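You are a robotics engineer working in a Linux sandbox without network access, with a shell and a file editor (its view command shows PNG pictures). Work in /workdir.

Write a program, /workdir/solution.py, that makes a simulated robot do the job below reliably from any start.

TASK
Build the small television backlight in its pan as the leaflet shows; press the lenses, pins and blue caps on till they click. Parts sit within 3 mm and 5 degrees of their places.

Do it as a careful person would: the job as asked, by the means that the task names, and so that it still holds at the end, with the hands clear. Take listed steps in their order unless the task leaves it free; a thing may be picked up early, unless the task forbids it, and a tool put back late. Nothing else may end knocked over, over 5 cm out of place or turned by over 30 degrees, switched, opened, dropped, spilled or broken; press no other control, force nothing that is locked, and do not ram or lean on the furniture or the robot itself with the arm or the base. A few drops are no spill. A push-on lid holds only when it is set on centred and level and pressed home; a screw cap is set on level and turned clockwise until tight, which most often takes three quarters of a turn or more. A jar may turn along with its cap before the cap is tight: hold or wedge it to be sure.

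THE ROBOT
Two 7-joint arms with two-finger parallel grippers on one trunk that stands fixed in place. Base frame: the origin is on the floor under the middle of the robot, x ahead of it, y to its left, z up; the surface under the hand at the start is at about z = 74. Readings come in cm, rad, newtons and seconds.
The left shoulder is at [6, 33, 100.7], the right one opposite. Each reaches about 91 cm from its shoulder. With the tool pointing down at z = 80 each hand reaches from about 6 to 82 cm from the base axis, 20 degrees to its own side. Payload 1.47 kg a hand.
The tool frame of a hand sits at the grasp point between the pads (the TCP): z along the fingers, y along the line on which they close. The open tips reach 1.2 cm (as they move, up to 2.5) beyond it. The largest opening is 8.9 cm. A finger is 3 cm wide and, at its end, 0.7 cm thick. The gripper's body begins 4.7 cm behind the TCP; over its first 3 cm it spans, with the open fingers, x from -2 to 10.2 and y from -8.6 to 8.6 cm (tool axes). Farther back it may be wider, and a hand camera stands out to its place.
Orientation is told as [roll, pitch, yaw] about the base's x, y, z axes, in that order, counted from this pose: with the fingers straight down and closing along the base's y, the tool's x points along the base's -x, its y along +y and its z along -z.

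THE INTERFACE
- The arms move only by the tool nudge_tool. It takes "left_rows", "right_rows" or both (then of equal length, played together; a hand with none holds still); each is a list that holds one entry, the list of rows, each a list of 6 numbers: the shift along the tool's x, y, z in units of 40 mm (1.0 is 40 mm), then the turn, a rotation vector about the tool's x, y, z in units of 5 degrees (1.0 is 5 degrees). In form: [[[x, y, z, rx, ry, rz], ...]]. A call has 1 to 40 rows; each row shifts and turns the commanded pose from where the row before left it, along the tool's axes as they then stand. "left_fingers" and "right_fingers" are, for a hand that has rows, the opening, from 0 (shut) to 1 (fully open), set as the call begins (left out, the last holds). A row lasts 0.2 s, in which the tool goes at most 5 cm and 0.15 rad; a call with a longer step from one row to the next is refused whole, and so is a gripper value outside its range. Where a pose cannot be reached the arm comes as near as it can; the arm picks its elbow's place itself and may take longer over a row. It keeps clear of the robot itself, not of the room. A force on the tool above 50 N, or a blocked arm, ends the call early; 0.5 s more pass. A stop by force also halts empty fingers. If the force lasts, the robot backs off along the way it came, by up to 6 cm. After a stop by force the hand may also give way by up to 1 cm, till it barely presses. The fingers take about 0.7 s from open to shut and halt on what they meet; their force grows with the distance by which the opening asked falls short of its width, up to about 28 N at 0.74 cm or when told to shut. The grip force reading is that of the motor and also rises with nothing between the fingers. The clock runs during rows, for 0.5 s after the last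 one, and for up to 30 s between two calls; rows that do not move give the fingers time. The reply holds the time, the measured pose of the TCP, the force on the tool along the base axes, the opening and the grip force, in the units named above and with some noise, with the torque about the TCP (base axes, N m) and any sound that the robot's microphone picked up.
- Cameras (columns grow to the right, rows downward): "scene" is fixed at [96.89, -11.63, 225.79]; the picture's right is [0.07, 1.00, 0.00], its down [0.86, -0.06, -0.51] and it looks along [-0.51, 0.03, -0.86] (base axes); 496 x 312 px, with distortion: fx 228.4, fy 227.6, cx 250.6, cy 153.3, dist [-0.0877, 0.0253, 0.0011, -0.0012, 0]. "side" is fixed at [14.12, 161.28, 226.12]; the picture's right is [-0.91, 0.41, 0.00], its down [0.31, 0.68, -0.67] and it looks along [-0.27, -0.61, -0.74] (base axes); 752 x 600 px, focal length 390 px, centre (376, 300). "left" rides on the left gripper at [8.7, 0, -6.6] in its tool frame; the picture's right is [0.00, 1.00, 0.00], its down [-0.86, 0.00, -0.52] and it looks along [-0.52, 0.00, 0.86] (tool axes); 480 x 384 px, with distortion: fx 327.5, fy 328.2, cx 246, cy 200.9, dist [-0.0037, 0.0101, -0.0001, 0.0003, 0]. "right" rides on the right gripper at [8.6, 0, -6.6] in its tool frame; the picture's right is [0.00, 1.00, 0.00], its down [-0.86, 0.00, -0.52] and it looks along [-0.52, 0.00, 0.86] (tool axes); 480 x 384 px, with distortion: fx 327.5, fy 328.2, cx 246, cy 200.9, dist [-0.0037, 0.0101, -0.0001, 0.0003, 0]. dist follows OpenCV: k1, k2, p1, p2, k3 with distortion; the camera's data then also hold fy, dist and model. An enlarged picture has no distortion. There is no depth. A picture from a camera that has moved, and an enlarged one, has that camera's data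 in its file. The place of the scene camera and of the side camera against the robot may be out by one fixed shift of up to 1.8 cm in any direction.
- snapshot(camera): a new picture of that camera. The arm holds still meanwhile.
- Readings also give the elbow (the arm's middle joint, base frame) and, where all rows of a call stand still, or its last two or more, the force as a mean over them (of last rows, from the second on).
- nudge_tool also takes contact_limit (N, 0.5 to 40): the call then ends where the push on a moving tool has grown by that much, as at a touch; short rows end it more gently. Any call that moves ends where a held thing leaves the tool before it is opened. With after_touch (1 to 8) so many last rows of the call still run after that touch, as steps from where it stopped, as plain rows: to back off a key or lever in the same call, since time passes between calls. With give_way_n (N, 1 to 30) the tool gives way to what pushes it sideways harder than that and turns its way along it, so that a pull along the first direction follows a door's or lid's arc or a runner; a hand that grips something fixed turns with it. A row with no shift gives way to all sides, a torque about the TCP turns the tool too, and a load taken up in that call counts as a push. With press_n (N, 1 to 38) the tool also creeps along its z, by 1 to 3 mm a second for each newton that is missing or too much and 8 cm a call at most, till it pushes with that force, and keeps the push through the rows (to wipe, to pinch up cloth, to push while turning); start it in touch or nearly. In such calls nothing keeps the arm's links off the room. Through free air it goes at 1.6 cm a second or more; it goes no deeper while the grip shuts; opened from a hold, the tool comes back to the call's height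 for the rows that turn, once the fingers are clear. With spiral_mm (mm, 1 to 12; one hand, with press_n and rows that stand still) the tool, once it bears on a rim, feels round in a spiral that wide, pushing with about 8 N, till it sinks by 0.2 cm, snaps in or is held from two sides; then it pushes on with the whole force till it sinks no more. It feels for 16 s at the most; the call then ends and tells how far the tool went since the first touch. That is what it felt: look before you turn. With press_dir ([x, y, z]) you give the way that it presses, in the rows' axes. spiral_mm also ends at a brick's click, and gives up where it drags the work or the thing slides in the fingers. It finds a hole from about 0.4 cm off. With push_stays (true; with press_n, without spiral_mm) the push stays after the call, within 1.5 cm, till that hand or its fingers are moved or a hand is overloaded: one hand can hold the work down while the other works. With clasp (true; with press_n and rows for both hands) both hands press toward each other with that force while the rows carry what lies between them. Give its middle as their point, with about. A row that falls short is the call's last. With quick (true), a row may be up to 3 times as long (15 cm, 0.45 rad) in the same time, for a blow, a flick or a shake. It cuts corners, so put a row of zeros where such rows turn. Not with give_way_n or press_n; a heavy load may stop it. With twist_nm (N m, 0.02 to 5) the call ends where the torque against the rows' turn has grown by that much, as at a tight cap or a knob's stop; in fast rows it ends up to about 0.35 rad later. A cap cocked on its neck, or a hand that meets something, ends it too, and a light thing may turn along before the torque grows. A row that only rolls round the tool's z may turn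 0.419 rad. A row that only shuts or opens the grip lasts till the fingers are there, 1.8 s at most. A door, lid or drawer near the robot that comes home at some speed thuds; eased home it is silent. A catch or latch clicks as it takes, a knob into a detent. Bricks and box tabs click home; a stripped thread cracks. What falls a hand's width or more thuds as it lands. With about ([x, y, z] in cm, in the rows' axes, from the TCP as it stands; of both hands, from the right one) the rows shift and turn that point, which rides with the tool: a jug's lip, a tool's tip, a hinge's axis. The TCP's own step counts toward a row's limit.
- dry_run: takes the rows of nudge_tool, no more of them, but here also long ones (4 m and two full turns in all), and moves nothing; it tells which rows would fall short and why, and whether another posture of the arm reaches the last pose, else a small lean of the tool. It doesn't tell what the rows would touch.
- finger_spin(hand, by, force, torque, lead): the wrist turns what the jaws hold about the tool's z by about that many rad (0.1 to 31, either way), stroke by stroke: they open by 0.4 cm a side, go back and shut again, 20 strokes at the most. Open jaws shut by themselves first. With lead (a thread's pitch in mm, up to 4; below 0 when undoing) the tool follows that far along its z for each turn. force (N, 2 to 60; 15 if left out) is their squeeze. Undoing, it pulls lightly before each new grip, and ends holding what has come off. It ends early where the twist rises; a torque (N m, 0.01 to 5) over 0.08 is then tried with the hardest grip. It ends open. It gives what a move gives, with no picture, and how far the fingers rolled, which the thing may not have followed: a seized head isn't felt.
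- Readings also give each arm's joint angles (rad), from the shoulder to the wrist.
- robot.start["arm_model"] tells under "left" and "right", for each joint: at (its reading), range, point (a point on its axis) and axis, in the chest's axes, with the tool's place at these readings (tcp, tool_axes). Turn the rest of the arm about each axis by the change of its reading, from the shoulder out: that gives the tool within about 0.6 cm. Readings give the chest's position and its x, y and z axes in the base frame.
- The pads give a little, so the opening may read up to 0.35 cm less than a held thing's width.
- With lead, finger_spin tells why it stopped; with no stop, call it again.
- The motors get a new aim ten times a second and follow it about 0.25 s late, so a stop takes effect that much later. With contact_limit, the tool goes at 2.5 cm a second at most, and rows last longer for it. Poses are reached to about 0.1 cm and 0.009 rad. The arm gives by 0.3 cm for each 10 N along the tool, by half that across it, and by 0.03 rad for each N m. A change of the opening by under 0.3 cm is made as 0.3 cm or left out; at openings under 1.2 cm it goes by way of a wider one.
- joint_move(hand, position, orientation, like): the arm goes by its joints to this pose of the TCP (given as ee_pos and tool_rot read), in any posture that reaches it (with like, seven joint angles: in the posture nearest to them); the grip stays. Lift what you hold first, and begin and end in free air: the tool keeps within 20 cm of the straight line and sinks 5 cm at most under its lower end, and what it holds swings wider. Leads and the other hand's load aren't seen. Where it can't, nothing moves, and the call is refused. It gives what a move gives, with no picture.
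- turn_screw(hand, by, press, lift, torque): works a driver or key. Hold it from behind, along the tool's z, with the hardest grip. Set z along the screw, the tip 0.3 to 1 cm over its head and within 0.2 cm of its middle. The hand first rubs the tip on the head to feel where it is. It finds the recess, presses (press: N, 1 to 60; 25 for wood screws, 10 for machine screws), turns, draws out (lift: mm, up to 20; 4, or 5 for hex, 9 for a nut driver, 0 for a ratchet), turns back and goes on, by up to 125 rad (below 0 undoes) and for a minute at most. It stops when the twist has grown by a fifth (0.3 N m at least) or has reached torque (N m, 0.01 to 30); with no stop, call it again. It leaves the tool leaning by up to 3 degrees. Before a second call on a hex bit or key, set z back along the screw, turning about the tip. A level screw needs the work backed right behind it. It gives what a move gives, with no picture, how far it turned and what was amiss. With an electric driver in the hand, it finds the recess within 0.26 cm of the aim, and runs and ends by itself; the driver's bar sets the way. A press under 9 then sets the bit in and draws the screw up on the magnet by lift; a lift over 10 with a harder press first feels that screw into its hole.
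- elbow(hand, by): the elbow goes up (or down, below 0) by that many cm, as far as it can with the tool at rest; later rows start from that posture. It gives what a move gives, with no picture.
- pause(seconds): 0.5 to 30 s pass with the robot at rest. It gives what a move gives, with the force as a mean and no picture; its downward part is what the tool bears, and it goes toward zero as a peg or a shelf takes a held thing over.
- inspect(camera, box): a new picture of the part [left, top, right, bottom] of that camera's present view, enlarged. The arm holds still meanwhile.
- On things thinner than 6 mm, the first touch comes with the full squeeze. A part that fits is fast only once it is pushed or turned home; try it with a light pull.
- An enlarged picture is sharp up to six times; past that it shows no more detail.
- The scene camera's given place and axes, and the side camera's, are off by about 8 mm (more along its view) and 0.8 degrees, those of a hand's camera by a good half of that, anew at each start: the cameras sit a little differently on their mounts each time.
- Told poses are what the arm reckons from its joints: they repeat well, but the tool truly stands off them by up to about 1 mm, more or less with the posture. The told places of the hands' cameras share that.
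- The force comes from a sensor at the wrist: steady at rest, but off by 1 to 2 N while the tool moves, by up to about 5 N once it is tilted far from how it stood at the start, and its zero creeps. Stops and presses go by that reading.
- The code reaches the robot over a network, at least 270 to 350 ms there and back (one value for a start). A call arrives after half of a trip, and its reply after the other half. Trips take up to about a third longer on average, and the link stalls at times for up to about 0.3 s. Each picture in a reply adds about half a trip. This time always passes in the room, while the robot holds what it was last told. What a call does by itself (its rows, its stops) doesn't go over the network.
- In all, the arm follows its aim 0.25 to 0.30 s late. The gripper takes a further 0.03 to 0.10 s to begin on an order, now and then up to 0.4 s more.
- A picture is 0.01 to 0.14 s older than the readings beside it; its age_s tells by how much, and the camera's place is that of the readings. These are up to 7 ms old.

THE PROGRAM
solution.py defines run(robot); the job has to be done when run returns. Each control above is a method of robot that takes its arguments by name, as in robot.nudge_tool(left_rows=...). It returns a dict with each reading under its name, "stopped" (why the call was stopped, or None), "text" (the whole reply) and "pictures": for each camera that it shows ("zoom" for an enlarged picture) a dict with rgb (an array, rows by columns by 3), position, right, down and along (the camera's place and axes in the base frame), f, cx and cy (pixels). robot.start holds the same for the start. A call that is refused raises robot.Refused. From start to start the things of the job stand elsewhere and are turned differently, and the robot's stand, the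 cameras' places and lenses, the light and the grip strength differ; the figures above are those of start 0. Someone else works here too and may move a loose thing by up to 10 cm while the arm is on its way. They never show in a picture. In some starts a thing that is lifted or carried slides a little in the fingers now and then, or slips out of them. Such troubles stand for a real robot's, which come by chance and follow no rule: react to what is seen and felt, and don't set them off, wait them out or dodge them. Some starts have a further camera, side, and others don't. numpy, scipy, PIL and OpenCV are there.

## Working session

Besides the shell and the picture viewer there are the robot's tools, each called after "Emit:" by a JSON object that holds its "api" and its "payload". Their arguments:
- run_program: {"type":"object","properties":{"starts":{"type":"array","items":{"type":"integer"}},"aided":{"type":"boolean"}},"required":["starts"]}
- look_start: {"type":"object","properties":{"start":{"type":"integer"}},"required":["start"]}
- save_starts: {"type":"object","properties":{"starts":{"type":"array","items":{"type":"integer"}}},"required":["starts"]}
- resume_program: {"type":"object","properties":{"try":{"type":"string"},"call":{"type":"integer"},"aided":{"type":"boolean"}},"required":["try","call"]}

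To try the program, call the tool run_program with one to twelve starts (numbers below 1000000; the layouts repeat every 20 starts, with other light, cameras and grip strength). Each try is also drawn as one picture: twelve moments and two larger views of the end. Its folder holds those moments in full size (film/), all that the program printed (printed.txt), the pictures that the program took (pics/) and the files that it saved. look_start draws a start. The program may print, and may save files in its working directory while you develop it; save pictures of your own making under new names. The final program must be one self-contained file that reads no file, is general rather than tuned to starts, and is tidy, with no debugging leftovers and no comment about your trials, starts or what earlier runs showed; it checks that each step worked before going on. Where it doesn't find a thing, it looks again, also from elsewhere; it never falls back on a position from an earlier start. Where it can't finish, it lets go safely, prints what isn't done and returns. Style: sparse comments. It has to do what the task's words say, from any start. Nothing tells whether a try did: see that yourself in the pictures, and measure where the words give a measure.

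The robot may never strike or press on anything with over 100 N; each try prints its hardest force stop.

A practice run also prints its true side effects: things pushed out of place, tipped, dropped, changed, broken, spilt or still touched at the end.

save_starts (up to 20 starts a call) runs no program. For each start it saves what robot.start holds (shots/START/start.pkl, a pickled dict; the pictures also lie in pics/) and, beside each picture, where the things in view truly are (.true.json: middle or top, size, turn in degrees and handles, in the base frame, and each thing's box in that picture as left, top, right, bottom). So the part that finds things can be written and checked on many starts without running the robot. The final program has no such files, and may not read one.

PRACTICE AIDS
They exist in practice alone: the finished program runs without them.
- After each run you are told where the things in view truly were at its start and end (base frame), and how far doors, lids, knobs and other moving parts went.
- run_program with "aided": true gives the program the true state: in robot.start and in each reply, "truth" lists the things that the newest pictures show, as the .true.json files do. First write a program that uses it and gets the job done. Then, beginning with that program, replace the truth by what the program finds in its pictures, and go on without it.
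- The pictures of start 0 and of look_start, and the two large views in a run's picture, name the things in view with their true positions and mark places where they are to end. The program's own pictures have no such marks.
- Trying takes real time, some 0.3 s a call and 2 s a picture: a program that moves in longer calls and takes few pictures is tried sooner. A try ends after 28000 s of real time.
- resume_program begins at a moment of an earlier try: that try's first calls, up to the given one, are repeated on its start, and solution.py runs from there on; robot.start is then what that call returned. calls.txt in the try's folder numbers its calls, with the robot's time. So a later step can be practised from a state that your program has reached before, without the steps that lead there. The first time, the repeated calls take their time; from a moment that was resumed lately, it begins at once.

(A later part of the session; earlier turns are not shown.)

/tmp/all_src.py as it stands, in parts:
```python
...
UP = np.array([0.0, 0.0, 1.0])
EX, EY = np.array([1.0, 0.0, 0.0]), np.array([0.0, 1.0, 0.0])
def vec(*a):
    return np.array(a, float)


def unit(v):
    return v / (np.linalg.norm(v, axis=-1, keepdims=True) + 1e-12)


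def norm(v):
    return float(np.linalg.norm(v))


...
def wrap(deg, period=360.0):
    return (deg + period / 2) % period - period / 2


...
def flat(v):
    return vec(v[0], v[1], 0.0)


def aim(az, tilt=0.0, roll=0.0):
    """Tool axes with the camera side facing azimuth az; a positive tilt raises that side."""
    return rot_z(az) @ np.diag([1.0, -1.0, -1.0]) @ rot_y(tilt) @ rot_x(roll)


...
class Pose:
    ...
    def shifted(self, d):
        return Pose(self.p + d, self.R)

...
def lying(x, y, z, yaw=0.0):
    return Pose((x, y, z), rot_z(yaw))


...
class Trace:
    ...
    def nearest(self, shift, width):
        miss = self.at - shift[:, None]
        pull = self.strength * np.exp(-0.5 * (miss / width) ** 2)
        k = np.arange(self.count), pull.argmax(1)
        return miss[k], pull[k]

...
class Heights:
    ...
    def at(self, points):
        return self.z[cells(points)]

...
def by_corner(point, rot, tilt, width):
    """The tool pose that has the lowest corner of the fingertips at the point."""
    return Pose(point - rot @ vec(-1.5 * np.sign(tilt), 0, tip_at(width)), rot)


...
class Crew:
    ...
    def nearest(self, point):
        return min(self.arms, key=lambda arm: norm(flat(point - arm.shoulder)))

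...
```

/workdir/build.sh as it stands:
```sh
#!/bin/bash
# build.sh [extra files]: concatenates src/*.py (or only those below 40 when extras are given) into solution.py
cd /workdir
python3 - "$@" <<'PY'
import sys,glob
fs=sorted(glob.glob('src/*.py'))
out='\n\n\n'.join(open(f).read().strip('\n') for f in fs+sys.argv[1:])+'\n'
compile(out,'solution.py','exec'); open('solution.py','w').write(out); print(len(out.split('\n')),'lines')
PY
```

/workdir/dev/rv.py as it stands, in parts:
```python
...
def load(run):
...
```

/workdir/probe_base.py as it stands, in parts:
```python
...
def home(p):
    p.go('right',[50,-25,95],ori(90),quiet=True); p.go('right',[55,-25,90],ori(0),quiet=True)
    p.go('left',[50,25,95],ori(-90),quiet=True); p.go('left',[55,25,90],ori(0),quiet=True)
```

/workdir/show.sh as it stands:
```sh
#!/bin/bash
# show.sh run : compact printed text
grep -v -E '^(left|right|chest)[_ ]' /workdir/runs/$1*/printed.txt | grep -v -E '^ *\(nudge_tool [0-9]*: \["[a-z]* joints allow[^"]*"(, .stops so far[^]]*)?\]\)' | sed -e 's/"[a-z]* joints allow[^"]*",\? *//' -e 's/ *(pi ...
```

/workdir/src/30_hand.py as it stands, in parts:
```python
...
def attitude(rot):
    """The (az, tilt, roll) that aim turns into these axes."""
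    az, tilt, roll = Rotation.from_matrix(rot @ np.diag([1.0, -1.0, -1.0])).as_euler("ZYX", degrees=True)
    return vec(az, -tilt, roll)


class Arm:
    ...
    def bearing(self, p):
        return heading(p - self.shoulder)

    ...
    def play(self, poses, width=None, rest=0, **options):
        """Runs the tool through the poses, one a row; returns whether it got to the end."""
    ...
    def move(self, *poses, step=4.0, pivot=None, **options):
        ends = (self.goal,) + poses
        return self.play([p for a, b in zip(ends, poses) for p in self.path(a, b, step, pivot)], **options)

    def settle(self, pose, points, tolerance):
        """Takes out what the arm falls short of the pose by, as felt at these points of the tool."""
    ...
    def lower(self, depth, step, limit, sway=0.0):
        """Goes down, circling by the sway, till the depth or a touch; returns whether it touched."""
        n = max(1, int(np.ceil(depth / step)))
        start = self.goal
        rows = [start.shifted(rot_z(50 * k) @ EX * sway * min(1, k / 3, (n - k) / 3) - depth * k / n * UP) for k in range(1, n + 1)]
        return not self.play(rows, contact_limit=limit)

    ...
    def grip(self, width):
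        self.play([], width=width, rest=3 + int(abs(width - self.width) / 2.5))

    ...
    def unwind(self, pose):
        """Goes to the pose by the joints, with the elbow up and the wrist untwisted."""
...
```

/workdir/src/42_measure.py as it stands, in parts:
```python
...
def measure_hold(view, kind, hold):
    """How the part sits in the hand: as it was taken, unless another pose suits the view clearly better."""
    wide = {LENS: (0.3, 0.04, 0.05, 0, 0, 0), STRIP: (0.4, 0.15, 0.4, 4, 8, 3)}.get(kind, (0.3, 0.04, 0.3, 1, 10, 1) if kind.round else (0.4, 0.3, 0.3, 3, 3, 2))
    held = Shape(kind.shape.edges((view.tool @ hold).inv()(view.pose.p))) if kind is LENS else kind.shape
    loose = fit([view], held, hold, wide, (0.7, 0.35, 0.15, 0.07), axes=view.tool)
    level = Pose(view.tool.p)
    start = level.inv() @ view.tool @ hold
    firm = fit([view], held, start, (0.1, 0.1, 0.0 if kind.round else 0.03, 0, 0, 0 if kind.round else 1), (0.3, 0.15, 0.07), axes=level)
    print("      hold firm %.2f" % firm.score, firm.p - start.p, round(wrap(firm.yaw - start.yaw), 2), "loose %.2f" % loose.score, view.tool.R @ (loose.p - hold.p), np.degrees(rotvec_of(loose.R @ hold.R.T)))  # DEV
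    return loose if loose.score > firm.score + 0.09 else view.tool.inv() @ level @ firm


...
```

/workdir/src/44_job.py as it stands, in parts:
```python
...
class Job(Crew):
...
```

```bash
cd /workdir && python3 dev/rv.py 019_start41 4 0.8 79-81 85 88 110 116 118 124-126 139
```

```text
(no output)
```

View /workdir/out/m.png

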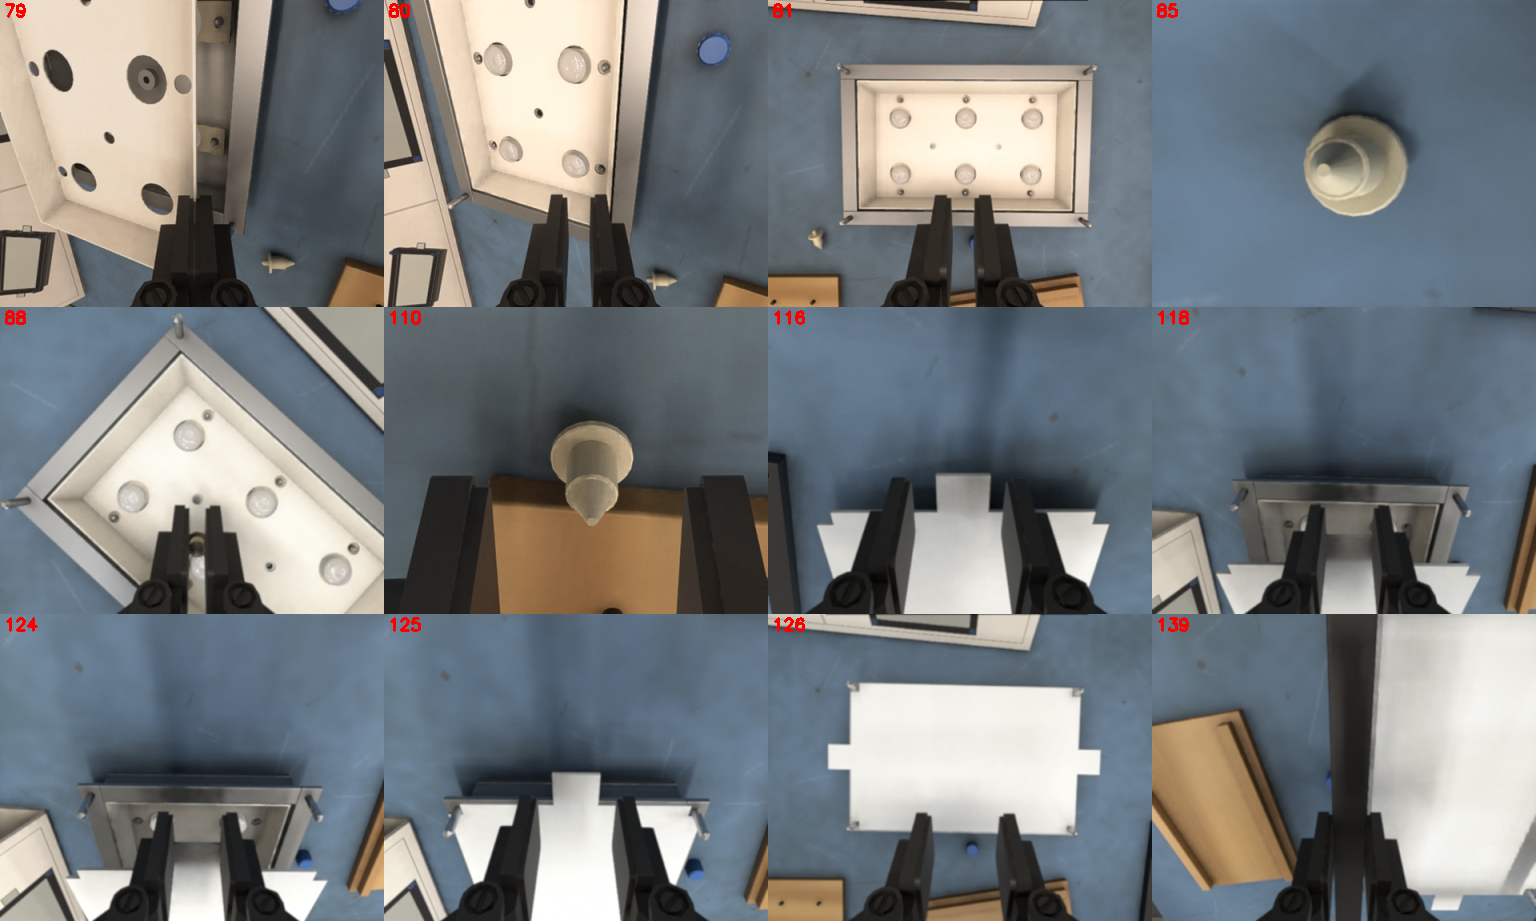

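```bash
cd /workdir && for s in 45 46 52 55 57; do echo "=== $s"; W=150 ./show.sh 019_start$s | grep -v -E 'relax|aim|^ *$|END' | sed -e 's/hold firm/hf/' | head -48; done
```

```text
=== 45
#1 #2 #3 #4 #5 #6 #7 #8 #9 #10 [('strip', [57.2, -34.0, 73.8]), ('strip', [70.2, 13.7, 75.2]), ('strip', [47.5, -32.3, 73.8]), ('pin', [47.5, 25.7, 74
## checkpoint 24 t 40 done 0
#11 #12 strip .8 2 [70.14 13.71 75.09] 14.18
 pick strip left fit 1.0 [69.94 13.49 77.97] [ 9.43 11.24 3.66]
 short .01 width 1.80 [-.3 -.6 .1] [-.13 .94 .67 1.42 -.87 .94 .99]
#13 hf .71 [ .09 -.06 .01] -.41 loose .72 [ .09 -.06 .01] [-2.77 -.2 -.79]
#14 hf .79 [-. -. .] -.01 loose .80 [-. -. -.03] [ .24 -.65 .09]
 pan .90 [-.09 .04 -.02] -.13 .32
 sway .19 [ . -1.3 1.3]
 down .19 [-.4 -1.1 1. ]
#15 seated .73 pan .89 [-.01 .01 .02] [[.03, .04, -.06], [.03, .04, .01], [.01, .05, -.48], [.01, .05, -.41]]
## checkpoint 45 t 92 done 1
#16 #17 strip .92 2 [ 57.13 -34.04 74.01] .68
 pick strip right fit 4.0 [ 57.45 -32.13 76.74] [-98.6 25.47 -.54]
 short .17 width 1.77 [.2 .1 .2] [-.46 .71 .74 1.86 -.98 1.18 2.52]
#18 hf .86 [-.02 -.04 -.04] -.23 loose .85 [-.02 -.04 -.05] [-.86 .03 -.16]
#19 hf .77 [-.02 . -.04] -.03 loose .81 [-.02 -.01 -.12] [-1.43 -1.71 -.57]
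 pan .87 [ .01 -.01 .07] .14 .12
 sway .03 [ .1 -.3 -.2]
 down .0 [-1.1 -.8 2.8]
#20 seated .67 pan .88 [ .03 -.03 .07] [[.05, .03, -.34], [.07, .04, -.59], [.06, .02, .14], [.08, .03, -.12]]
## checkpoint 67 t 135 done 2
#21 #22 strip .9 2 [ 47.48 -32.34 73.93] 2.62
strip: there is no room for the fingers
## checkpoint 72 t 144 done 2
#23 #24 strip .93 2 [ 47.48 -32.34 73.9 ] 2.56
strip: there is no room for the fingers
## checkpoint 76 t 150 done 2
#25 #26 strip .86 2 [ 47.49 -32.36 73.92] 2.85
strip: there is no room for the fingers
## checkpoint 80 t 156 done 2
#27 #28 strip .94 2 [ 47.48 -32.35 73.93] 3.46
strip: there is no room for the fingers
dev abort
=== 46
#1 #2 #3 #4 #5 #6 #7 #8 #9 #10 [('strip', [50.7, -16.9, 74.5]), ('strip', [76.4, -5.6, 76.0]), ('strip', [48.2, -38.3, 75.0]), ('pin', [67.0, -12.5, 7
## checkpoint 23 t 40 done 0
#11 #12 strip .8 2 [76.42 -5.62 75.93] 1.49
 pick strip right fit .9 [75.07 -7.06 78.64] [44.76 26.04 1.19]
 (nudge_tool 31: ['stopped in row 3 (right hand): the held thing left the tool; the commanded pose is now the measured one'])
 short .09 width .00 [-.8 -.5 .6] [ .16 .92 .23 1.38 .12 .47 -.62]
strip: the fingers didn't close on it
## checkpoint 33 t 74 done 0
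#13 #14 strip .55 0 [ 47.64 -38.66 74.01] .35
 pick strip right fit 3.8 [ 47.32 -36.77 76.75] [-80.95 25.04 .39]
 short .20 width .00 [.2 .9 2. ] [ 1.26 .54 -1.12 2.5 .11 .41 1.51]
strip: the fingers didn't close on it
## checkpoint 44 t 95 done 0
#15 #16 strip .93 2 [ 50.64 -16.76 74.43] 10.61
 pick strip right fit 2.7 [ 48.77 -15.78 77.03] [ -9.62 27.42 -11.53]
 short .22 width 1.81 [ 1. -.2 -.6] [ 1.58 .53 -1.03 2.48 -.21 .18 1.08]
#17 hf .89 [ .04 -.02 .03] .7 loose .90 [ .03 -.02 .06] [-.12 .57 -.8 ]
#18 hf .77 [-.01 .01 -.03] -.08 loose .79 [-.01 . -.08] [-3.26 -.83 -1.5 ]
 pan .89 [-.05 -.04 -.01] .06 .25
 sway .04 [1.2 1.8 .4]
 down .0 [.3 .8 .6]
#19 seated .71 pan .92 [-.02 -.02 .16] [[-.04, .07, -.52], [-.03, .06, -.31], [-.07, .06, -.03], [-.06, .04, .18]]
## checkpoint 63 t 129 done 1
#20 #21 strip .11 0 [76.43 -5.62 75.82] 1.58
strip: it isn't where it was seen
## checkpoint 67 t 134 done 1
#22 #23 strip .12 0 [ 48.17 -38.4 73.75] 21.83
strip: it isn't where it was seen
## checkpoint 72 t 142 done 1
#24 #25 #26 #27 #28 strip .48 1 [ 67.72 -20.87 74.72] 3.98
 pick strip right fit 3.2 [ 66.23 -20.74 77.32] [ 2.34 16.68 -3.76]
 short .06 width 1.81 [ .1 .8 -.2] [-2.14 -.85 2.29 1.84 .9 .56 -.35]
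#29 hf .31 [ .03 -.01 . ] -.08 loose .46 [-.25 .02 -.7 ] [ 3.64 -17.23 -.05]
#30 hf .38 [ . -.01 . ] .01 loose .46 [ .01 -.01 -.31] [-.35 7.59 .2 ]
 pan .90 [-.11 -.08 .07] .27 .05
 sway .28 [ .2 -.2 .2]
 down .28 [ .2 -.7 . ]
#31 seated .46 pan .89 [.02 .03 .08] [[-.14, -.03, -.24], [-.14, -.06, -.2], [-.3, .0, .59], [-.3, -.02, .63]]
## checkpoint 97 t 185 done 2
#32 #33 strip .93 2 [ 48.98 -37.73 74.07] .79
 pick strip right fit 2.7 [ 48.63 -36.35 76.71] [-74.25 15.42 -.7 ]
 (nudge_tool 105: ['stopped in row 3 (right hand): the held thing left the tool; the commanded pose is now the measured one'])
 short .14 width .00 [.4 .7 1. ] [-1.76 -.88 1.87 2.38 .99 .69 .67]
strip: the fingers didn't close on it
## checkpoint 107 t 203 done 2
#34 #35 strip .08 0 [ 48.98 -37.95 74.31] 27.42
strip: it isn't where it was seen
## checkpoint 111 t 211 done 2
=== 52
#1 #2 #3 #4 #5 #6 #7 #8 #9 #10 [('strip', [52.5, -8.2, 75.5]), ('strip', [56.3, -26.4, 73.9]), ('strip', [57.1, -.3, 75.5]), ('pin', [47.2, 16.5, 74.7
## checkpoint 23 t 38 done 0
#11 #12 strip .92 2 [52.51 -8.24 75.29] 8.73
 pick strip right fit 1.6 [ 50.98 -10.44 78.28] [44.97 19.52 7.36]
 short .08 width 1.80 [. .3 .1] [ .04 .34 .4 2.33 .48 .26 -.85]
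#13 hf .84 [. .05 . ] -.17 loose .85 [ .01 .05 -.01] [-.52 -.48 -.07]
#14 hf .79 [-.01 -. -.01] .17 loose .79 [ .01 -.01 -.03] [-2.48 -.71 -1.36]
 pan .87 [-.02 -.1 -.04] -.15 .4
 sway .05 [.7 .5 1.2]
 down .02 [.8 1.4 3. ]
#15 seated .76 pan .82 [-.02 .03 .09] [[-.04, .0, .23], [-.07, .01, -.06], [-.04, .01, -.2], [-.07, .02, -.49]]
## checkpoint 43 t 88 done 1
#16 #17 strip .93 2 [57.11 -.17 75.19] 5.39
 pick strip left fit 1.4 [56.82 .97 77.83] [-76.5 30.38 .34]
 short -.10 width 1.80 [-.2 -.4 .3] [-.48 .98 .99 1.97 -.87 .37 -.41]
#18 hf .83 [ .03 -.01 .05] -.44 loose .86 [ .01 -.02 .08] [-5.31 -.06 -2. ]
#19 hf .79 [-.03 . -.01] -.13 loose .84 [-.02 -.01 -.05] [-5.37 -1.77 -2.41]
 pan .92 [-.06 .04 .04] .39 .07
 sway .12 [.3 .5 .4]
 down .12 [.5 .2 .3]
#20 seated .71 pan .93 [-.01 .04 .02] [[-.01, .11, -.52], [-.01, .1, -.44], [-.05, .1, -.05], [-.05, .09, .04]]
## checkpoint 65 t 127 done 2
#21 #22 strip .91 2 [ 56.35 -26.52 73.93] 1.08
 pick strip right fit 3.0 [ 55.13 -27.21 76.59] [27.32 14.87 1.11]
 (nudge_tool 75: ['stopped in row 2 (right hand): the held thing left the tool; the commanded pose is now the measured one'])
 short .25 width .00 [-.1 -.1 1.3] [ .74 .42 -.59 2.28 .92 .4 -1.09]
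strip: the fingers didn't close on it
## checkpoint 77 t 149 done 2
#23 #24 strip .16 0 [ 56.22 -26.35 73.85] 19.90
strip: it isn't where it was seen
## checkpoint 81 t 152 done 2
#25 #26 #27 #28 #29 strip .92 2 [ 55.88 -25.4 74. ] 1.64
 pick strip right fit 2.8 [ 54.59 -26. 76.64] [21.73 15.17 1.7 ]
 (nudge_tool 96: ['stopped in row 3 (right hand): the held thing left the tool; the commanded pose is now the measured one'])
 short .20 width .00 [-.3 -.4 1. ] [ .38 .34 -.2 2.35 .61 .25 -.76]
strip: the fingers didn't close on it
## checkpoint 98 t 181 done 2
#30 #31 strip .14 0 [ 55.76 -25.13 73.73] 14.54
strip: it isn't where it was seen
dev abort
=== 55
#1 #2 #3 #4 #5 #6 #7 #8 #9 #10 [('strip', [57.7, 27.2, 74.5]), ('strip', [55.6, -27.4, 74.0]), ('strip', [45.1, -11.4, 75.1]), ('pin', [45.3, 6.8, 74.
## checkpoint 23 t 43 done 0
#11 #12 strip .93 2 [ 45.07 -11.52 75.22] 16.96
 pick strip right fit 2.7 [ 46.86 -15.29 77.55] [96.83 28.15 18.66]
 short -.06 width 1.80 [.3 .1 .3] [ .11 .47 .1 2.05 .53 1.03 -1.94]
#13 hf .87 [ . -.02 -.03] .53 loose .87 [-. -.01 -.04] [ .66 -.43 -.26]
#14 hf .72 [-.01 -. -.02] .0 loose .73 [-. -.01 -.03] [-1.06 -.51 -.51]
 pan .90 [-.05 -.04 .03] -.04 .24
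 sway .38 [.2 .1 .2]
 down .34 [-.5 -.1 .3]
#15 hf .73 [ . -.01 . ] -.04 loose .75 [ .02 -.01 -.02] [-3.59 -.87 -1.7 ]
#16 hf .77 [-. .03 -. ] .03 loose .77 [ . .03 -. ] [ .98 -.12 .45]
 pan .91 [.01 .01 .1 ] -.02 .25
 sway .01 [.3 .9 .3]
 down -.02 [-1.3 -.2 3. ]
#17 seated .73 pan .84 [.01 .03 .09] [[-.05, -.04, -.53], [-.03, -.06, -.25], [-.08, -.05, -.09], [-.06, -.07, .19]]
## checkpoint 54 t 109 done 1
#18 #19 strip .91 2 [57.66 27.2 74.41] 19.17
 pick strip left fit 3.8 [58.38 29.09 77.08] [-76.01 21.28 -20.48]
 short .22 width 1.80 [-.1 .6 -.6] [-.98 1.25 1.25 1.66 -.73 1.28 -1. ]
#20 hf .90 [-.06 -.03 .06] -.63 loose .92 [-.05 -.03 .09] [-1.18 .67 .09]
#21 hf .77 [-.03 .01 -.05] .02 loose .80 [-.03 .02 -.1 ] [ 5.26 -.84 2.5 ]
 pan .94 [ .11 -.01 .07] -.06 .08
 sway .03 [-.2 .1 .2]
 down .02 [-1.3 . 3.2]
#22 seated .74 pan .93 [.01 .02 .06] [[-.04, .01, -.24], [-.02, .03, -.51], [-.03, .0, .21], [-.01, .02, -.06]]
## checkpoint 77 t 152 done 2
#23 #24 strip .93 2 [ 55.63 -27.39 74.01] 1.86
 pick strip right fit 2.8 [ 54.28 -27.82 76.66] [13.61 15.13 1.93]
 short .21 width .00 [ .2 -.1 .6] [ 2.46 -.43 -2.46 2.37 -.69 .24 .34]
strip: the fingers didn't close on it
## checkpoint 89 t 175 done 2
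#25 #26 strip .15 0 [ 55.54 -27.16 74.17] 16.24
strip: it isn't where it was seen
## checkpoint 93 t 178 done 2
#27 #28 #29 #30 #31 strip .93 2 [ 55.43 -26.03 73.99] .85
 pick strip right fit 2.7 [ 54.02 -26.17 76.64] [ 7.84 15.06 -.88]
 short .21 width .00 [-.1 .3 1.6] [ 2.58 -.4 -2.53 2.36 -.85 .27 .66]
strip: the fingers didn't close on it
## checkpoint 110 t 204 done 2
#32 #33 strip .15 0 [ 55.58 -26.43 73.57] 28.94
strip: it isn't where it was seen
dev abort
=== 57
#1 #2 #3 #4 #5 #6 #7 #8 #9 #10 #11 #12 #13 #14 #15 #16 #17 #18 #19 #20 #21 #22 #23 #24 #25 #26 #27 [('strip', [47.0, -24.4, 75.4]), ('strip', [73.9, 5
## checkpoint 60 t 116 done 0
#28 #29 strip .95 2 [ 46.91 -24.43 75.49] 24.71
 pick strip left fit 1.3 [ 46.28 -23.55 78.18] [-134.09 11.06 21.54]
 short -.02 width 1.80 [ .3 -.1 -.2] [-1.83 -.84 2.7 1.57 .89 .5 -1.97]
#30 hf .81 [ . -.09 -.02] .33 loose .82 [ .01 -.09 -.02] [1.09 .55 .2 ]
#31 hf .75 [-.02 -.01 -.03] -.0 loose .79 [-.02 . -.09] [ 1.26 -1.58 .54]
 pan .84 [-.2 -.06 . ] .22 .43
 sway .01 [1.3 .4 2.2]
 down .01 [-.2 .8 5.1]
#32 seated .71 pan .90 [-.06 . .09] [[-.04, .09, -.46], [-.04, .1, -.48], [-.04, .09, -.04], [-.04, .09, -.06]]
## checkpoint 81 t 166 done 1
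#33 #34 strip .87 2 [ 48.42 -46.69 74.1 ] 1.56
 pick strip right fit 2.7 [ 47.93 -44.79 76.82] [-73.11 25.87 -1.44]
 short .91 width 2.68 [. .2 1.3] [-2.23 -.41 2.1 2.51 -.27 .28 1.48]
strip: the fingers didn't close on it
## checkpoint 90 t 185 done 1
#35 #36 strip .89 2 [73.71 5.59 74.01] 1.97
 pick strip left fit 2.9 [70.82 6.08 76.74] [-12.33 25.19 2.17]
 short .25 width .00 [ .1 -.1 .6] [-2.1 -1.03 2.37 1.54 .97 .5 -.33]
strip: the fingers didn't close on it
## checkpoint 102 t 207 done 1
#37 #38 strip .93 2 [ 48.48 -46.67 74.04] .92
 pick strip right fit 4.9 [ 49.35 -49.55 76.66] [106.35 -14.56 .84]
 short .17 width 1.76 [.1 . .6] [-.12 .3 -.21 2.37 -.46 .37 -1.75]
#39 hf .85 [-.03 .03 . ] -.33 loose .86 [-.02 .03 .01] [-1.76 -.14 .83]
#40 hf .83 [-.03 -. -.02] .0 loose .83 [-.02 -. -.02] [-.6 .04 .17]
 pan .64 [ .04 -.03 .09] -.28 .14
#41 #42 pan found .83 [.12 .05 .06] 80.21
#43 hf .79 [ . .01 -.02] .02 loose .80 [-.01 .01 -.02] [-1.28 -.23 .3 ]
 pan .60 [-.05 -.07 .07] -.2 .14
#44 (nudge_tool 128: ['stopped in row 1 (right hand): the held thing left the tool; the commanded pose is now the measured one'])
strip: it slipped out of the fingers
## checkpoint 128 t 255 done 1
#45 #46 strip .17 0 [ 65.78 -15.43 92.95] 44.78
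strip: it isn't where it was seen
dev abort
```

```bash
cd /workdir && grep -n -A12 'set down \[ 57.54' runs/019_start41/printed.txt | cut -c1-420; grep -h -E 'reach|stopped' runs/019_*/printed.txt | grep -v 'left the tool' | cut -c1-300 | head; sed -n '/^34[0-9]\|^35[0-9]\|^36[0-9]/p' runs/019_start41/calls.txt | tr '\n' ';'; python3 - <<'E'
import pickle
s=pickle.load(open('/workdir/shots/1/start.pkl','rb'))
import numpy as np
for h in('left','right'):
    print(h,{k:np.round(v,2).tolist() for k,v in s['arm_model'][h].items()})
E
```

```text
258:   set down [ 57.54 -31.59  77.23] [-45.  66.  -0.] 40.0002288895932
259-         (nudge_tool 372: ['left hand out of reach, approached as far as the arm can: row 5 (row 5: joint 1 at its end (1 is at the shoulder); short by 0.3 cm and 0.017 rad)'])
260-         (nudge_tool 373: ['left hand out of reach, approached as far as the arm can: row 2 (row 2: joint 1 at its end (1 is at the shoulder); short by 1.9 cm and 0.0 rad)'])
261-         (nudge_tool 376: ['left hand out of reach, approached as far as the arm can: row 1 (row 1: joint 1 at its end (1 is at the shoulder); short by 1.2 cm and 0.087 rad)'])
262-pin: the arm can't get there
263-         (pic 104 call 378)
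264-         (pic 105 call 380)
265-      round 0.01 102 0.01 [59.58 -0.7  74.51] [59.48 -0.73 74.53]
266-pin: it isn't where it was seen
267-         (pic 106 call 384)
268-         (pic 107 call 387)
269-         (pic 108 call 389)
270-         (pic 109 call 392)
         (nudge_tool 342: ['left hand out of reach, approached as far as the arm can: row 5 (row 5: the arm is stretched; short by 0.8 cm and 0.0 rad)'])
         (nudge_tool 372: ['left hand out of reach, approached as far as the arm can: row 5 (row 5: joint 1 at its end (1 is at the shoulder); short by 0.3 cm and 0.017 rad)'])
         (nudge_tool 373: ['left hand out of reach, approached as far as the arm can: row 2 (row 2: joint 1 at its end (1 is at the shoulder); short by 1.9 cm and 0.0 rad)'])
         (nudge_tool 376: ['left hand out of reach, approached as far as the arm can: row 1 (row 1: joint 1 at its end (1 is at the shoulder); short by 1.2 cm and 0.087 rad)'])
         (nudge_tool 413: ['the right tool went since the first touch: [-0.41, -0.12, -0.38]', 'heard: snap', 'stopped in row 5 (right hand): it sank and bears again, or is held from two sides; the commanded pose is now the measured one'])
340 617.4 s nudge_tool;341 617.7 s snapshot;342 620.1 s nudge_tool;343 621.2 s nudge_tool;344 625.9 s joint_move;345 627.1 s nudge_tool;346 627.5 s snapshot;347 631.1 s nudge_tool;348 634.8 s nudge_tool;349 636.7 s nudge_tool;350 637.0 s snapshot;351 639.3 s nudge_tool;352 639.7 s snapshot;353 642.7 s nudge_tool;354 643.0 s snapshot;355 646.1 s nudge_tool;356 646.4 s snapshot;357 648.5 s nudge_tool;358 648.9 s snapshot;359 652.0 s nudge_tool;360 652.3 s snapshot;361 668.2 s nudge_tool;362 674.6 s nudge_tool;363 674.9 s inspect;364 677.3 s nudge_tool;365 677.6 s inspect;366 680.2 s nudge_tool;367 682.4 s nudge_tool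;368 685.2 s nudge_tool;369 687.1 s nudge_tool;Traceback (most recent call last):
  File "<stdin>", line 5, in <module>
    return _wrapfunc(a, 'round', decimals=decimals, out=out)
    return _wrapit(obj, method, *args, **kwds)
    result = getattr(arr, method)(*args, **kwds)
numpy._core._exceptions._UFuncOutputCastingError: Cannot cast ufunc 'multiply' output from dtype('float64') to dtype('bool') with casting rule 'same_kind'
```

```bash
cd /workdir && python3 - <<'E'
import pickle
s=pickle.load(open('/workdir/shots/1/start.pkl','rb'))
for h in('left','right'):
    print(h,s['arm_model'][h])
E
grep -h 'short\|down.*\] \[' runs/019_*/printed.txt | grep -o '\[[^]]*\]$' | awk 'NF>=7' | tr '\n' ' ' | sed 's/  */ /g' | cut -c1-2500
```

```text
left {'at': [1.28142, -0.33179, -0.9725, 2.13227, -0.29287, 1.21911, -2.70317], 'range': [[-3.05433, 3.05433], [-2.02458, 2.05949], [-3.05433, 3.05433], [-0.05236, 3.15905], [-3.05433, 3.05433], [-1.65806, 3.10669], [-3.05433, 3.05433]], 'point': [[6.0, 33.0, 0.0], [6.0, 33.0, 0.0], [3.28, 42.15, 27.7], [8.23, 40.7, 28.67], [40.58, 27.96, 23.71], [40.58, 27.96, 23.71], [47.43, 24.76, 13.98]], 'axis': [[0.0, 0.0, -1.0], [0.9584, 0.2853, 0.0], [0.0929, -0.3122, -0.9455], [0.317, 0.9094, -0.2691], [-0.8485, 0.3987, 0.348], [0.4259, 0.9048, 0.0017], [0.0028, -0.0031, 1.0]], 'slides': [False, False, False, False, False, False, False], 'tcp': [47.39, 24.8, -1.0], 'tool_axes': [[-1.0, 0.0015, 0.0028], [0.0015, 1.0, 0.0031], [-0.0028, 0.0031, -1.0]]}
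right {'at': [0.45623, -0.08186, 0.0733, 1.91498, 0.00646, 1.3083, -2.61363], 'range': [[-3.05433, 3.05433], [-2.02458, 2.05949], [-3.05433, 3.05433], [-0.05236, 3.15905], [-3.05433, 3.05433], [-1.65806, 3.10669], [-3.05433, 3.05433]], 'point': [[6.0, -33.0, 0.0], [6.0, -33.0, 0.0], [3.85, -34.05, 29.2], [8.37, -31.41, 29.63], [38.65, -13.7, 28.22], [38.65, -13.7, 28.22], [45.22, -9.87, 18.52]], 'axis': [[0.0, 0.0, 1.0], [-0.4406, 0.8977, 0.0], [-0.0734, -0.036, 0.9967], [-0.505, 0.8631, -0.006], [0.8343, 0.4863, -0.2596], [-0.5036, 0.864, 0.0002], [-0.0002, 0.0002, -1.0]], 'slides': [False, False, False, False, False, False, False], 'tcp': [45.22, -9.87, 3.54], 'tool_axes': [[-1.0, 0.0003, 0.0002], [0.0003, 1.0, 0.0002], [-0.0002, 0.0002, -1.0]]}
[-0.04 0.21 0.33 2.49 1.06 0.24 -1.73] [ 0.79 0.76 -0.17 1.57 0.17 0.6 -0.54] [ 0.44 1.16 0.23 1.03 0.27 0.49 -0.65] [ 0.96 0.63 -0.1 1.89 0.19 0.19 -0.12] [ 0.78 0.65 -0.02 1.86 0.21 0.2 -0.26] [ 1.22 0.61 -0.4 2. 0.07 0.2 0.45] [ 0.91 0.8 -0.08 1.59 0.13 0.31 -0.09] [ 0.8 0.72 0. 1.74 0.09 0.24 -0.12] [ 0.93 0.71 -0.04 1.76 0. 0.24 0.07] [-2.26 -1.04 2.62 1.15 0.06 1.24 0.49] [-2.45 -0.59 2.65 1.93 0.4 0.72 -2.15] [-1.8 -1.49 2.31 0.8 2.77 0.07 -1.84] [-0.37 0.57 0.36 1.89 -0.15 0.8 0.92] [ 3.06 -1.07 -2.18 1.45 -0.93 1.12 -1.94] [-0.7 1.24 1.27 1.98 -1.2 0.76 -0.37] [-0.69 1.24 1.15 1.26 -1.08 1.28 -1.27] [-1.05 0.92 0.96 1.74 -0.91 0.99 1.92] [-1.36 0.85 1.4 2.36 -1.7 0.81 1.43] [-0.13 0.94 0.67 1.42 -0.87 0.94 0.99] [-0.46 0.71 0.74 1.86 -0.98 1.18 2.52] [ 0.16 0.92 0.23 1.38 0.12 0.47 -0.62] [ 1.26 0.54 -1.12 2.5 0.11 0.41 1.51] [ 1.58 0.53 -1.03 2.48 -0.21 0.18 1.08] [-2.14 -0.85 2.29 1.84 0.9 0.56 -0.35] [-1.76 -0.88 1.87 2.38 0.99 0.69 0.67] [-1.63 -1.24 1.71 2.44 1.34 0.99 0.41] [-1.68 -0.99 2.06 1.83 1.52 0.8 -1.21]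 [-2. -1.24 1.87 2.1 1.47 0.73 -0.12] [-1.35 -1.14 1.92 1.99 1.44 0.69 -0.35] [-2.12 -0.87 1.9 2.28 1.69 0.96 -1.83] [-1.59 -1.1 2.02 1.76 1.5 0.76 -0.85] [ 0.04 0.34 0.4 2.33 0.48 0.26 -0.85] [-0.48 0.98 0.99 1.97 -0.87 0.37 -0.41] [ 0.74 0.42 -0.59 2.28 0.92 0.4 -1.09] [ 0.38 0.34 -0.2 2.35 0.61 0.25 -0.76] [ 0.11 0.47 0.1 2.05 0.53 1.03 -1.94] [-0.98 1.25 1.25 1.66 -0.73 1.28 -1. ] [ 2.46 -0.43 -2.46 2.37 -0.69 0.24 0.34] [ 2.58 -0.4 -2.53 2.36 -0.85 0.27 0.66] [-1.83 -0.84 2.7 1.57 0.89 0.5 -1.97] [-2.23 -0.41 2.1 2.51 -0.27 0.28 1.48] [-2.1 -1.03 2.37 1.54 0.97 0.5 -0.33] [-0.12 0.3 -0.21 2.37 -0.46 0.37 -1.75] 
```

```bash
cd /workdir
cat > dev/p_flat.py <<'E'
np.set_printoptions(precision=2, suppress=True, linewidth=200)
def run(robot):
    job=Job(robot)
    for a in job.arms:
        a.unwind(Pose((52,50*a.sign,96),aim(0,15))); print(a.side,a.joints)
    def strips(T):
        T=T["things"] if isinstance(T,dict) else T
        return [t for t in T if "light strip" in t["name"] and t["centre"][2]<74.3]
    t=max(strips(robot.start["truth"]),key=lambda t:t["centre"][0]); home=lying(*t["centre"][:2],74,t["yaw"]+90)
    arm=job.nearest(home.p); P=home
    az=lambda P: arm.bearing(P.p)+wrap(P.yaw-arm.bearing(P.p),180)
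    trials=[(tilt,pre,mode) for mode in ("direct","two","soft") for pre in (0.0,0.3) for tilt in (15,25,35,45)]
    rng=np.random.default_rng(int(t["centre"][0]*10)); res={}
    for k in rng.permutation(len(trials)):
        tilt,pre,mode=trials[k]
        def tool(P): return by_corner(lying(*P.p,az(P))((-1.0,0,0)),aim(az(P),tilt),tilt,1.8)
        arm.move(tool(P).shifted(4*UP),width=2.7)
        s=strips(robot.snapshot(camera=arm.side)["truth"])
        if not s: print("lost"); break
        t=min(s,key=lambda t:norm(vec(*t["centre"])-P.p)); P=lying(*t["centre"][:2],74,t["yaw"]+90); T=tool(P)
        arm.move(T.shifted(.6*UP),step=1.2); arm.settle(T.shifted(.6*UP),vec(0,0,2.5)[None],.12)
        arm.lower(.9,.09,2.0); h=arm.at.p[2]-T.p[2]
        if pre: arm.play([arm.goal.shifted(-pre*(UP+.36*unit(flat(P.p-arm.shoulder))))])
        f=arm.force; roll=attitude(arm.at.R)[2]
        if mode=="two": arm.grip(1.7)
        arm.grip(1.35 if mode=="soft" else 0); w=arm.width; g=arm.reply[arm.side+"_grasp_force"]
        up=arm.goal.shifted(3*UP); arm.move(up,step=.7); arm.move(up.shifted(4*EY),up,step=3)
        ok=arm.width>1.6
        print(tilt,pre,mode,"h %.2f roll %.2f"%(h,roll),f,"w %.2f g %.1f -> %.2f"%(w,g,arm.width),"OK" if ok else "FAIL")
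        if ok:
            arm.move(tool(home).shifted(3*UP),tool(home).shifted(.3*UP),step=1.5); P=home
        arm.grip(2.7); arm.move(arm.goal.shifted(3*UP),step=1.5)
    print(" "*2600)
E
./build.sh dev/p_flat.py; python3 dev/rv.py 019_start46 3 0.8 11 12 20 13 14 32
```

```text
1770 lines
```

Emit:
{"api": "run_program", "payload": {"starts": [32,37,25,35], "aided": true}}

```text
start 32: the program ran to its end; ended at 417 s after 260 calls; force stops 0; side effects: none; picture: runs/020_start32/film.png
truly, at the start (base frame, cm): small backlight pan middle [70.1, -11.0, 76.3], turned -90.0 degrees; short light strip middle [56.4, -26.4, 74.2], turned 118.0 degrees; short light strip middle [57.2, -0.2, 75.4], turned -166.0 degrees; short light strip middle [52.6, -8.1, 75.5], turned -42.0 degrees; small white reflector middle [86.1, 22.2, 74.9], turned 177.0 degrees; small diffuser middle [76.2, -38.3, 76.1], turned -86.0 degrees; black panel frame middle [55.6, -44.6, 74.4], turned 81.0 degrees; round lens middle [53.6, 24.5, 75.8], turned -90.0 degrees; round lens middle [53.6, 20.5, 75.8], turned -90.0 degrees; round lens middle [53.6, 16.5, 75.8], turned -90.0 degrees; round lens middle [58.6, 24.5, 75.8], turned -90.0 degrees; round lens middle [58.6, 20.5, 75.8], turned -90.0 degrees; round lens middle [58.6, 16.5, 75.8], turned -90.0 degrees; support pin middle [72.6, 9.0, 74.5], turned -83.0 degrees; support pin middle [46.9, 16.2, 74.5], turned -162.0 degrees; blue push cap middle [47.6, 13.2, 74.6], turned -52.0 degrees
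truly, at the end (base frame, cm): small backlight pan middle [70.1, -11.0, 76.3], turned -90.0 degrees; short light strip middle [56.4, -26.3, 74.2], turned 119.0 degrees; short light strip middle [57.2, -0.2, 75.4], turned -166.0 degrees; short light strip middle [52.6, -8.1, 75.5], turned -42.0 degrees; small white reflector middle [86.1, 22.2, 74.9], turned 177.0 degrees; small diffuser middle [76.2, -38.3, 76.1], turned -86.0 degrees; black panel frame middle [55.6, -44.6, 74.4], turned 81.0 degrees; round lens middle [53.6, 24.5, 75.8], turned -90.0 degrees; round lens middle [53.6, 20.5, 75.8], turned -90.0 degrees; round lens middle [53.6, 16.5, 75.8], turned -90.0 degrees; round lens middle [58.6, 24.5, 75.8], turned -90.0 degrees; round lens middle [58.6, 20.5, 75.8], turned -90.0 degrees; round lens middle [58.6, 16.5, 75.8], turned -90.0 degrees; support pin middle [72.6, 9.0, 74.5], turned -83.0 degrees; support pin middle [46.9, 16.2, 74.5], turned -162.0 degrees; blue push cap middle [47.6, 13.2, 74.6], turned -52.0 degrees

start 37: the program ran to its end; ended at 390 s after 244 calls; force stops 0; side effects: none; picture: runs/020_start37/film.png
truly, at the start (base frame, cm): small backlight pan middle [68.6, -16.5, 76.3], turned -100.0 degrees; short light strip middle [46.9, -24.5, 75.6], turned 140.0 degrees; short light strip middle [73.9, 5.6, 74.2], turned -102.0 degrees; short light strip middle [48.5, -46.7, 74.2], turned 17.0 degrees; small white reflector middle [70.8, 15.5, 74.9], turned -4.0 degrees; small diffuser middle [69.4, -48.4, 76.1], turned -92.0 degrees; black panel frame middle [51.7, -49.8, 74.4], turned -92.0 degrees; round lens middle [48.6, 19.5, 75.8], turned -90.0 degrees; round lens middle [48.6, 15.5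, 75.8], turned -90.0 degrees; round lens middle [48.6, 11.5, 75.8], turned -90.0 degrees; round lens middle [53.6, 19.5, 75.8], turned -90.0 degrees; round lens middle [53.6, 15.5, 75.8], turned -90.0 degrees; round lens middle [53.6, 11.5, 75.8], turned -90.0 degrees; support pin middle [65.6, 9.1, 74.5], turned 107.0 degrees; support pin middle [43.2, 10.7, 74.5], turned 105.0 degrees; blue push cap middle [55.2, 24.5, 74.6], turned -71.0 degrees
truly, at the end (base frame, cm): small backlight pan middle [68.6, -16.5, 76.3], turned -100.0 degrees; short light strip middle [46.9, -24.5, 75.6], turned 140.0 degrees; short light strip middle [74.4, -1.5, 74.2], turned -86.0 degrees; short light strip middle [48.5, -46.7, 74.2], turned 17.0 degrees; small white reflector middle [69.8, 3.8, 75.0], turned 6.0 degrees; small diffuser middle [69.4, -48.4, 76.1], turned -92.0 degrees; black panel frame middle [51.7, -49.8, 74.4], turned -92.0 degrees; blue push cap middle [69.0, -3.2, 74.6], turned 19.0 degrees; peg board middle [51.1, 9.5, 74.8], turned -90.0 degrees; silver tuner middle [51.6, -68.1, 74.8], turned -90.0 degrees; black loudspeaker middle [60.6, -67.5, 74.9], turned -92.0 degrees; leaflet middle [91.7, -25.2, 87.3], turned -82.0 degrees; strip rest middle [51.9, -22.4, 74.8], turned -96.0 degrees; orange lens pack middle [69.6, -67.5, 75.0], turned -95.0 degrees; white spares box inner wall middle [62.1, -78.7, 74.1], turned to 0.0 degrees (shut 90.0, open 0.0); white spares box wall top middle [62.1, -81.4, 74.1], turned to -0.0 degrees (shut 90.0, open 0.0)
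truly, parts that move: white spares box inner wall turns from 90 (shut) to 0 (open) degrees: 0 at the start, 0 to 0 on the way, 0 at the end; white spares box wall top turns from 90 (shut) to 0 (open) degrees: -0 at the start, -0 to -0 on the way, -0 at the end

start 25: the program ran to its end; ended at 411 s after 262 calls; force stops 0; side effects: none; picture: runs/020_start25/film.png
truly, at the start (base frame, cm): small backlight pan middle [71.8, -12.1, 76.3], turned -98.0 degrees; short light strip middle [57.1, -34.1, 74.2], turned -9.0 degrees; short light strip middle [47.5, -32.5, 74.2], turned 179.0 degrees; short light strip middle [70.4, 13.5, 75.4], turned -79.0 degrees; small white reflector middle [73.5, 17.4, 74.9], turned -85.0 degrees; small diffuser middle [74.5, -42.9, 76.1], turned -86.0 degrees; black panel frame middle [55.8, -38.3, 74.4], turned -92.0 degrees; round lens middle [53.6, 24.5, 75.8], turned -90.0 degrees; round lens middle [53.6, 20.5, 75.8], turned -90.0 degrees; round lens middle [53.6, 16.5, 75.8], turned -90.0 degrees; round lens middle [58.6, 24.5, 75.8], turned -90.0 degrees; round lens middle [58.6, 20.5, 75.8], turned -90.0 degrees; round lens middle [58.6, 16.5, 75.8], turned -90.0 degrees; support pin middle [50.0, 2.7, 74.5], turned 83.0 degrees; support pin middle [48.0, 25.0, 74.5], turned -129.0 degrees; blue push cap middle [63.8, 18.0, 74.6], turned 173.0 degrees
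truly, at the end (base frame, cm): small backlight pan middle [71.8, -12.1, 76.3], turned -98.0 degrees; short light strip middle [57.1, -34.1, 74.2], turned -10.0 degrees; short light strip middle [47.5, -32.5, 74.2], turned 179.0 degrees; short light strip middle [70.4, 13.5, 75.4], turned -79.0 degrees; small white reflector middle [73.5, 17.4, 74.9], turned -85.0 degrees; small diffuser middle [74.5, -42.9, 76.1], turned -86.0 degrees; black panel frame middle [55.8, -38.3, 74.4], turned -92.0 degrees; round lens middle [53.6, 24.5, 75.8], turned -90.0 degrees; round lens middle [53.6, 20.5, 75.8], turned -90.0 degrees; round lens middle [53.6, 16.5, 75.8], turned -90.0 degrees; round lens middle [58.6, 24.5, 75.8], turned -90.0 degrees; round lens middle [58.6, 20.5, 75.8], turned -90.0 degrees; round lens middle [58.6, 16.5, 75.8], turned -90.0 degrees; support pin middle [50.0, 2.7, 74.5], turned 83.0 degrees; support pin middle [48.0, 25.0, 74.5], turned -129.0 degrees; blue push cap middle [63.8, 18.0, 74.6], turned 173.0 degrees

start 35: the program ran to its end; ended at 27 s after 15 calls; force stops 0; side effects: none; picture: runs/020_start35/film.png
truly, at the start (base frame, cm): small backlight pan middle [65.1, -6.0, 76.3], turned -90.0 degrees; short light strip middle [57.7, 27.1, 74.6], turned -174.0 degrees; short light strip middle [45.1, -11.5, 75.4], turned -164.0 degrees; short light strip middle [55.6, -27.5, 74.2], turned -76.0 degrees; small white reflector middle [75.1, 23.5, 74.9], turned -92.0 degrees; small diffuser middle [75.7, -35.5, 76.1], turned -80.0 degrees; black panel frame middle [55.1, -32.1, 74.4], turned 90.0 degrees; round lens middle [49.2, 30.9, 75.8], turned -89.0 degrees; round lens middle [49.2, 26.9,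 75.8], turned -89.0 degrees; round lens middle [49.3, 22.9, 75.8], turned -89.0 degrees; round lens middle [54.2, 31.0, 75.8], turned -89.0 degrees; round lens middle [54.2, 27.0, 75.8], turned -89.0 degrees; round lens middle [54.3, 23.0, 75.8], turned -89.0 degrees; support pin middle [69.4, 10.3, 74.5], turned 72.0 degrees; support pin middle [45.9, 6.4, 74.5], turned 10.0 degrees; blue push cap middle [73.2, 11.0, 74.6], turned 165.0 degrees
truly, at the end (base frame, cm): small backlight pan middle [65.1, -6.0, 76.3], turned -90.0 degrees; short light strip middle [57.7, 27.1, 74.6], turned -174.0 degrees; short light strip middle [45.1, -11.5, 75.4], turned -164.0 degrees; short light strip middle [55.7, -27.5, 74.6], turned -75.0 degrees; small white reflector middle [75.1, 23.5, 74.9], turned -92.0 degrees; small diffuser middle [75.7, -35.5, 76.1], turned -80.0 degrees; black panel frame middle [55.1, -32.1, 74.4], turned 90.0 degrees; round lens middle [49.2, 30.9, 75.8], turned -89.0 degrees; round lens middle [49.2, 26.9, 75.8], turned -89.0 degrees; round lens middle [49.3, 22.9, 75.8], turned -89.0 degrees; round lens middle [54.2, 31.0, 75.8], turned -89.0 degrees; round lens middle [54.2, 27.0, 75.8], turned -89.0 degrees; round lens middle [54.3, 23.0, 75.8], turned -89.0 degrees; support pin middle [69.4, 10.3, 74.5], turned 72.0 degrees; support pin middle [45.9, 6.4, 74.5], turned 10.0 degrees; blue push cap middle [73.2, 11.0, 74.6], turned 165.0 degrees
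```

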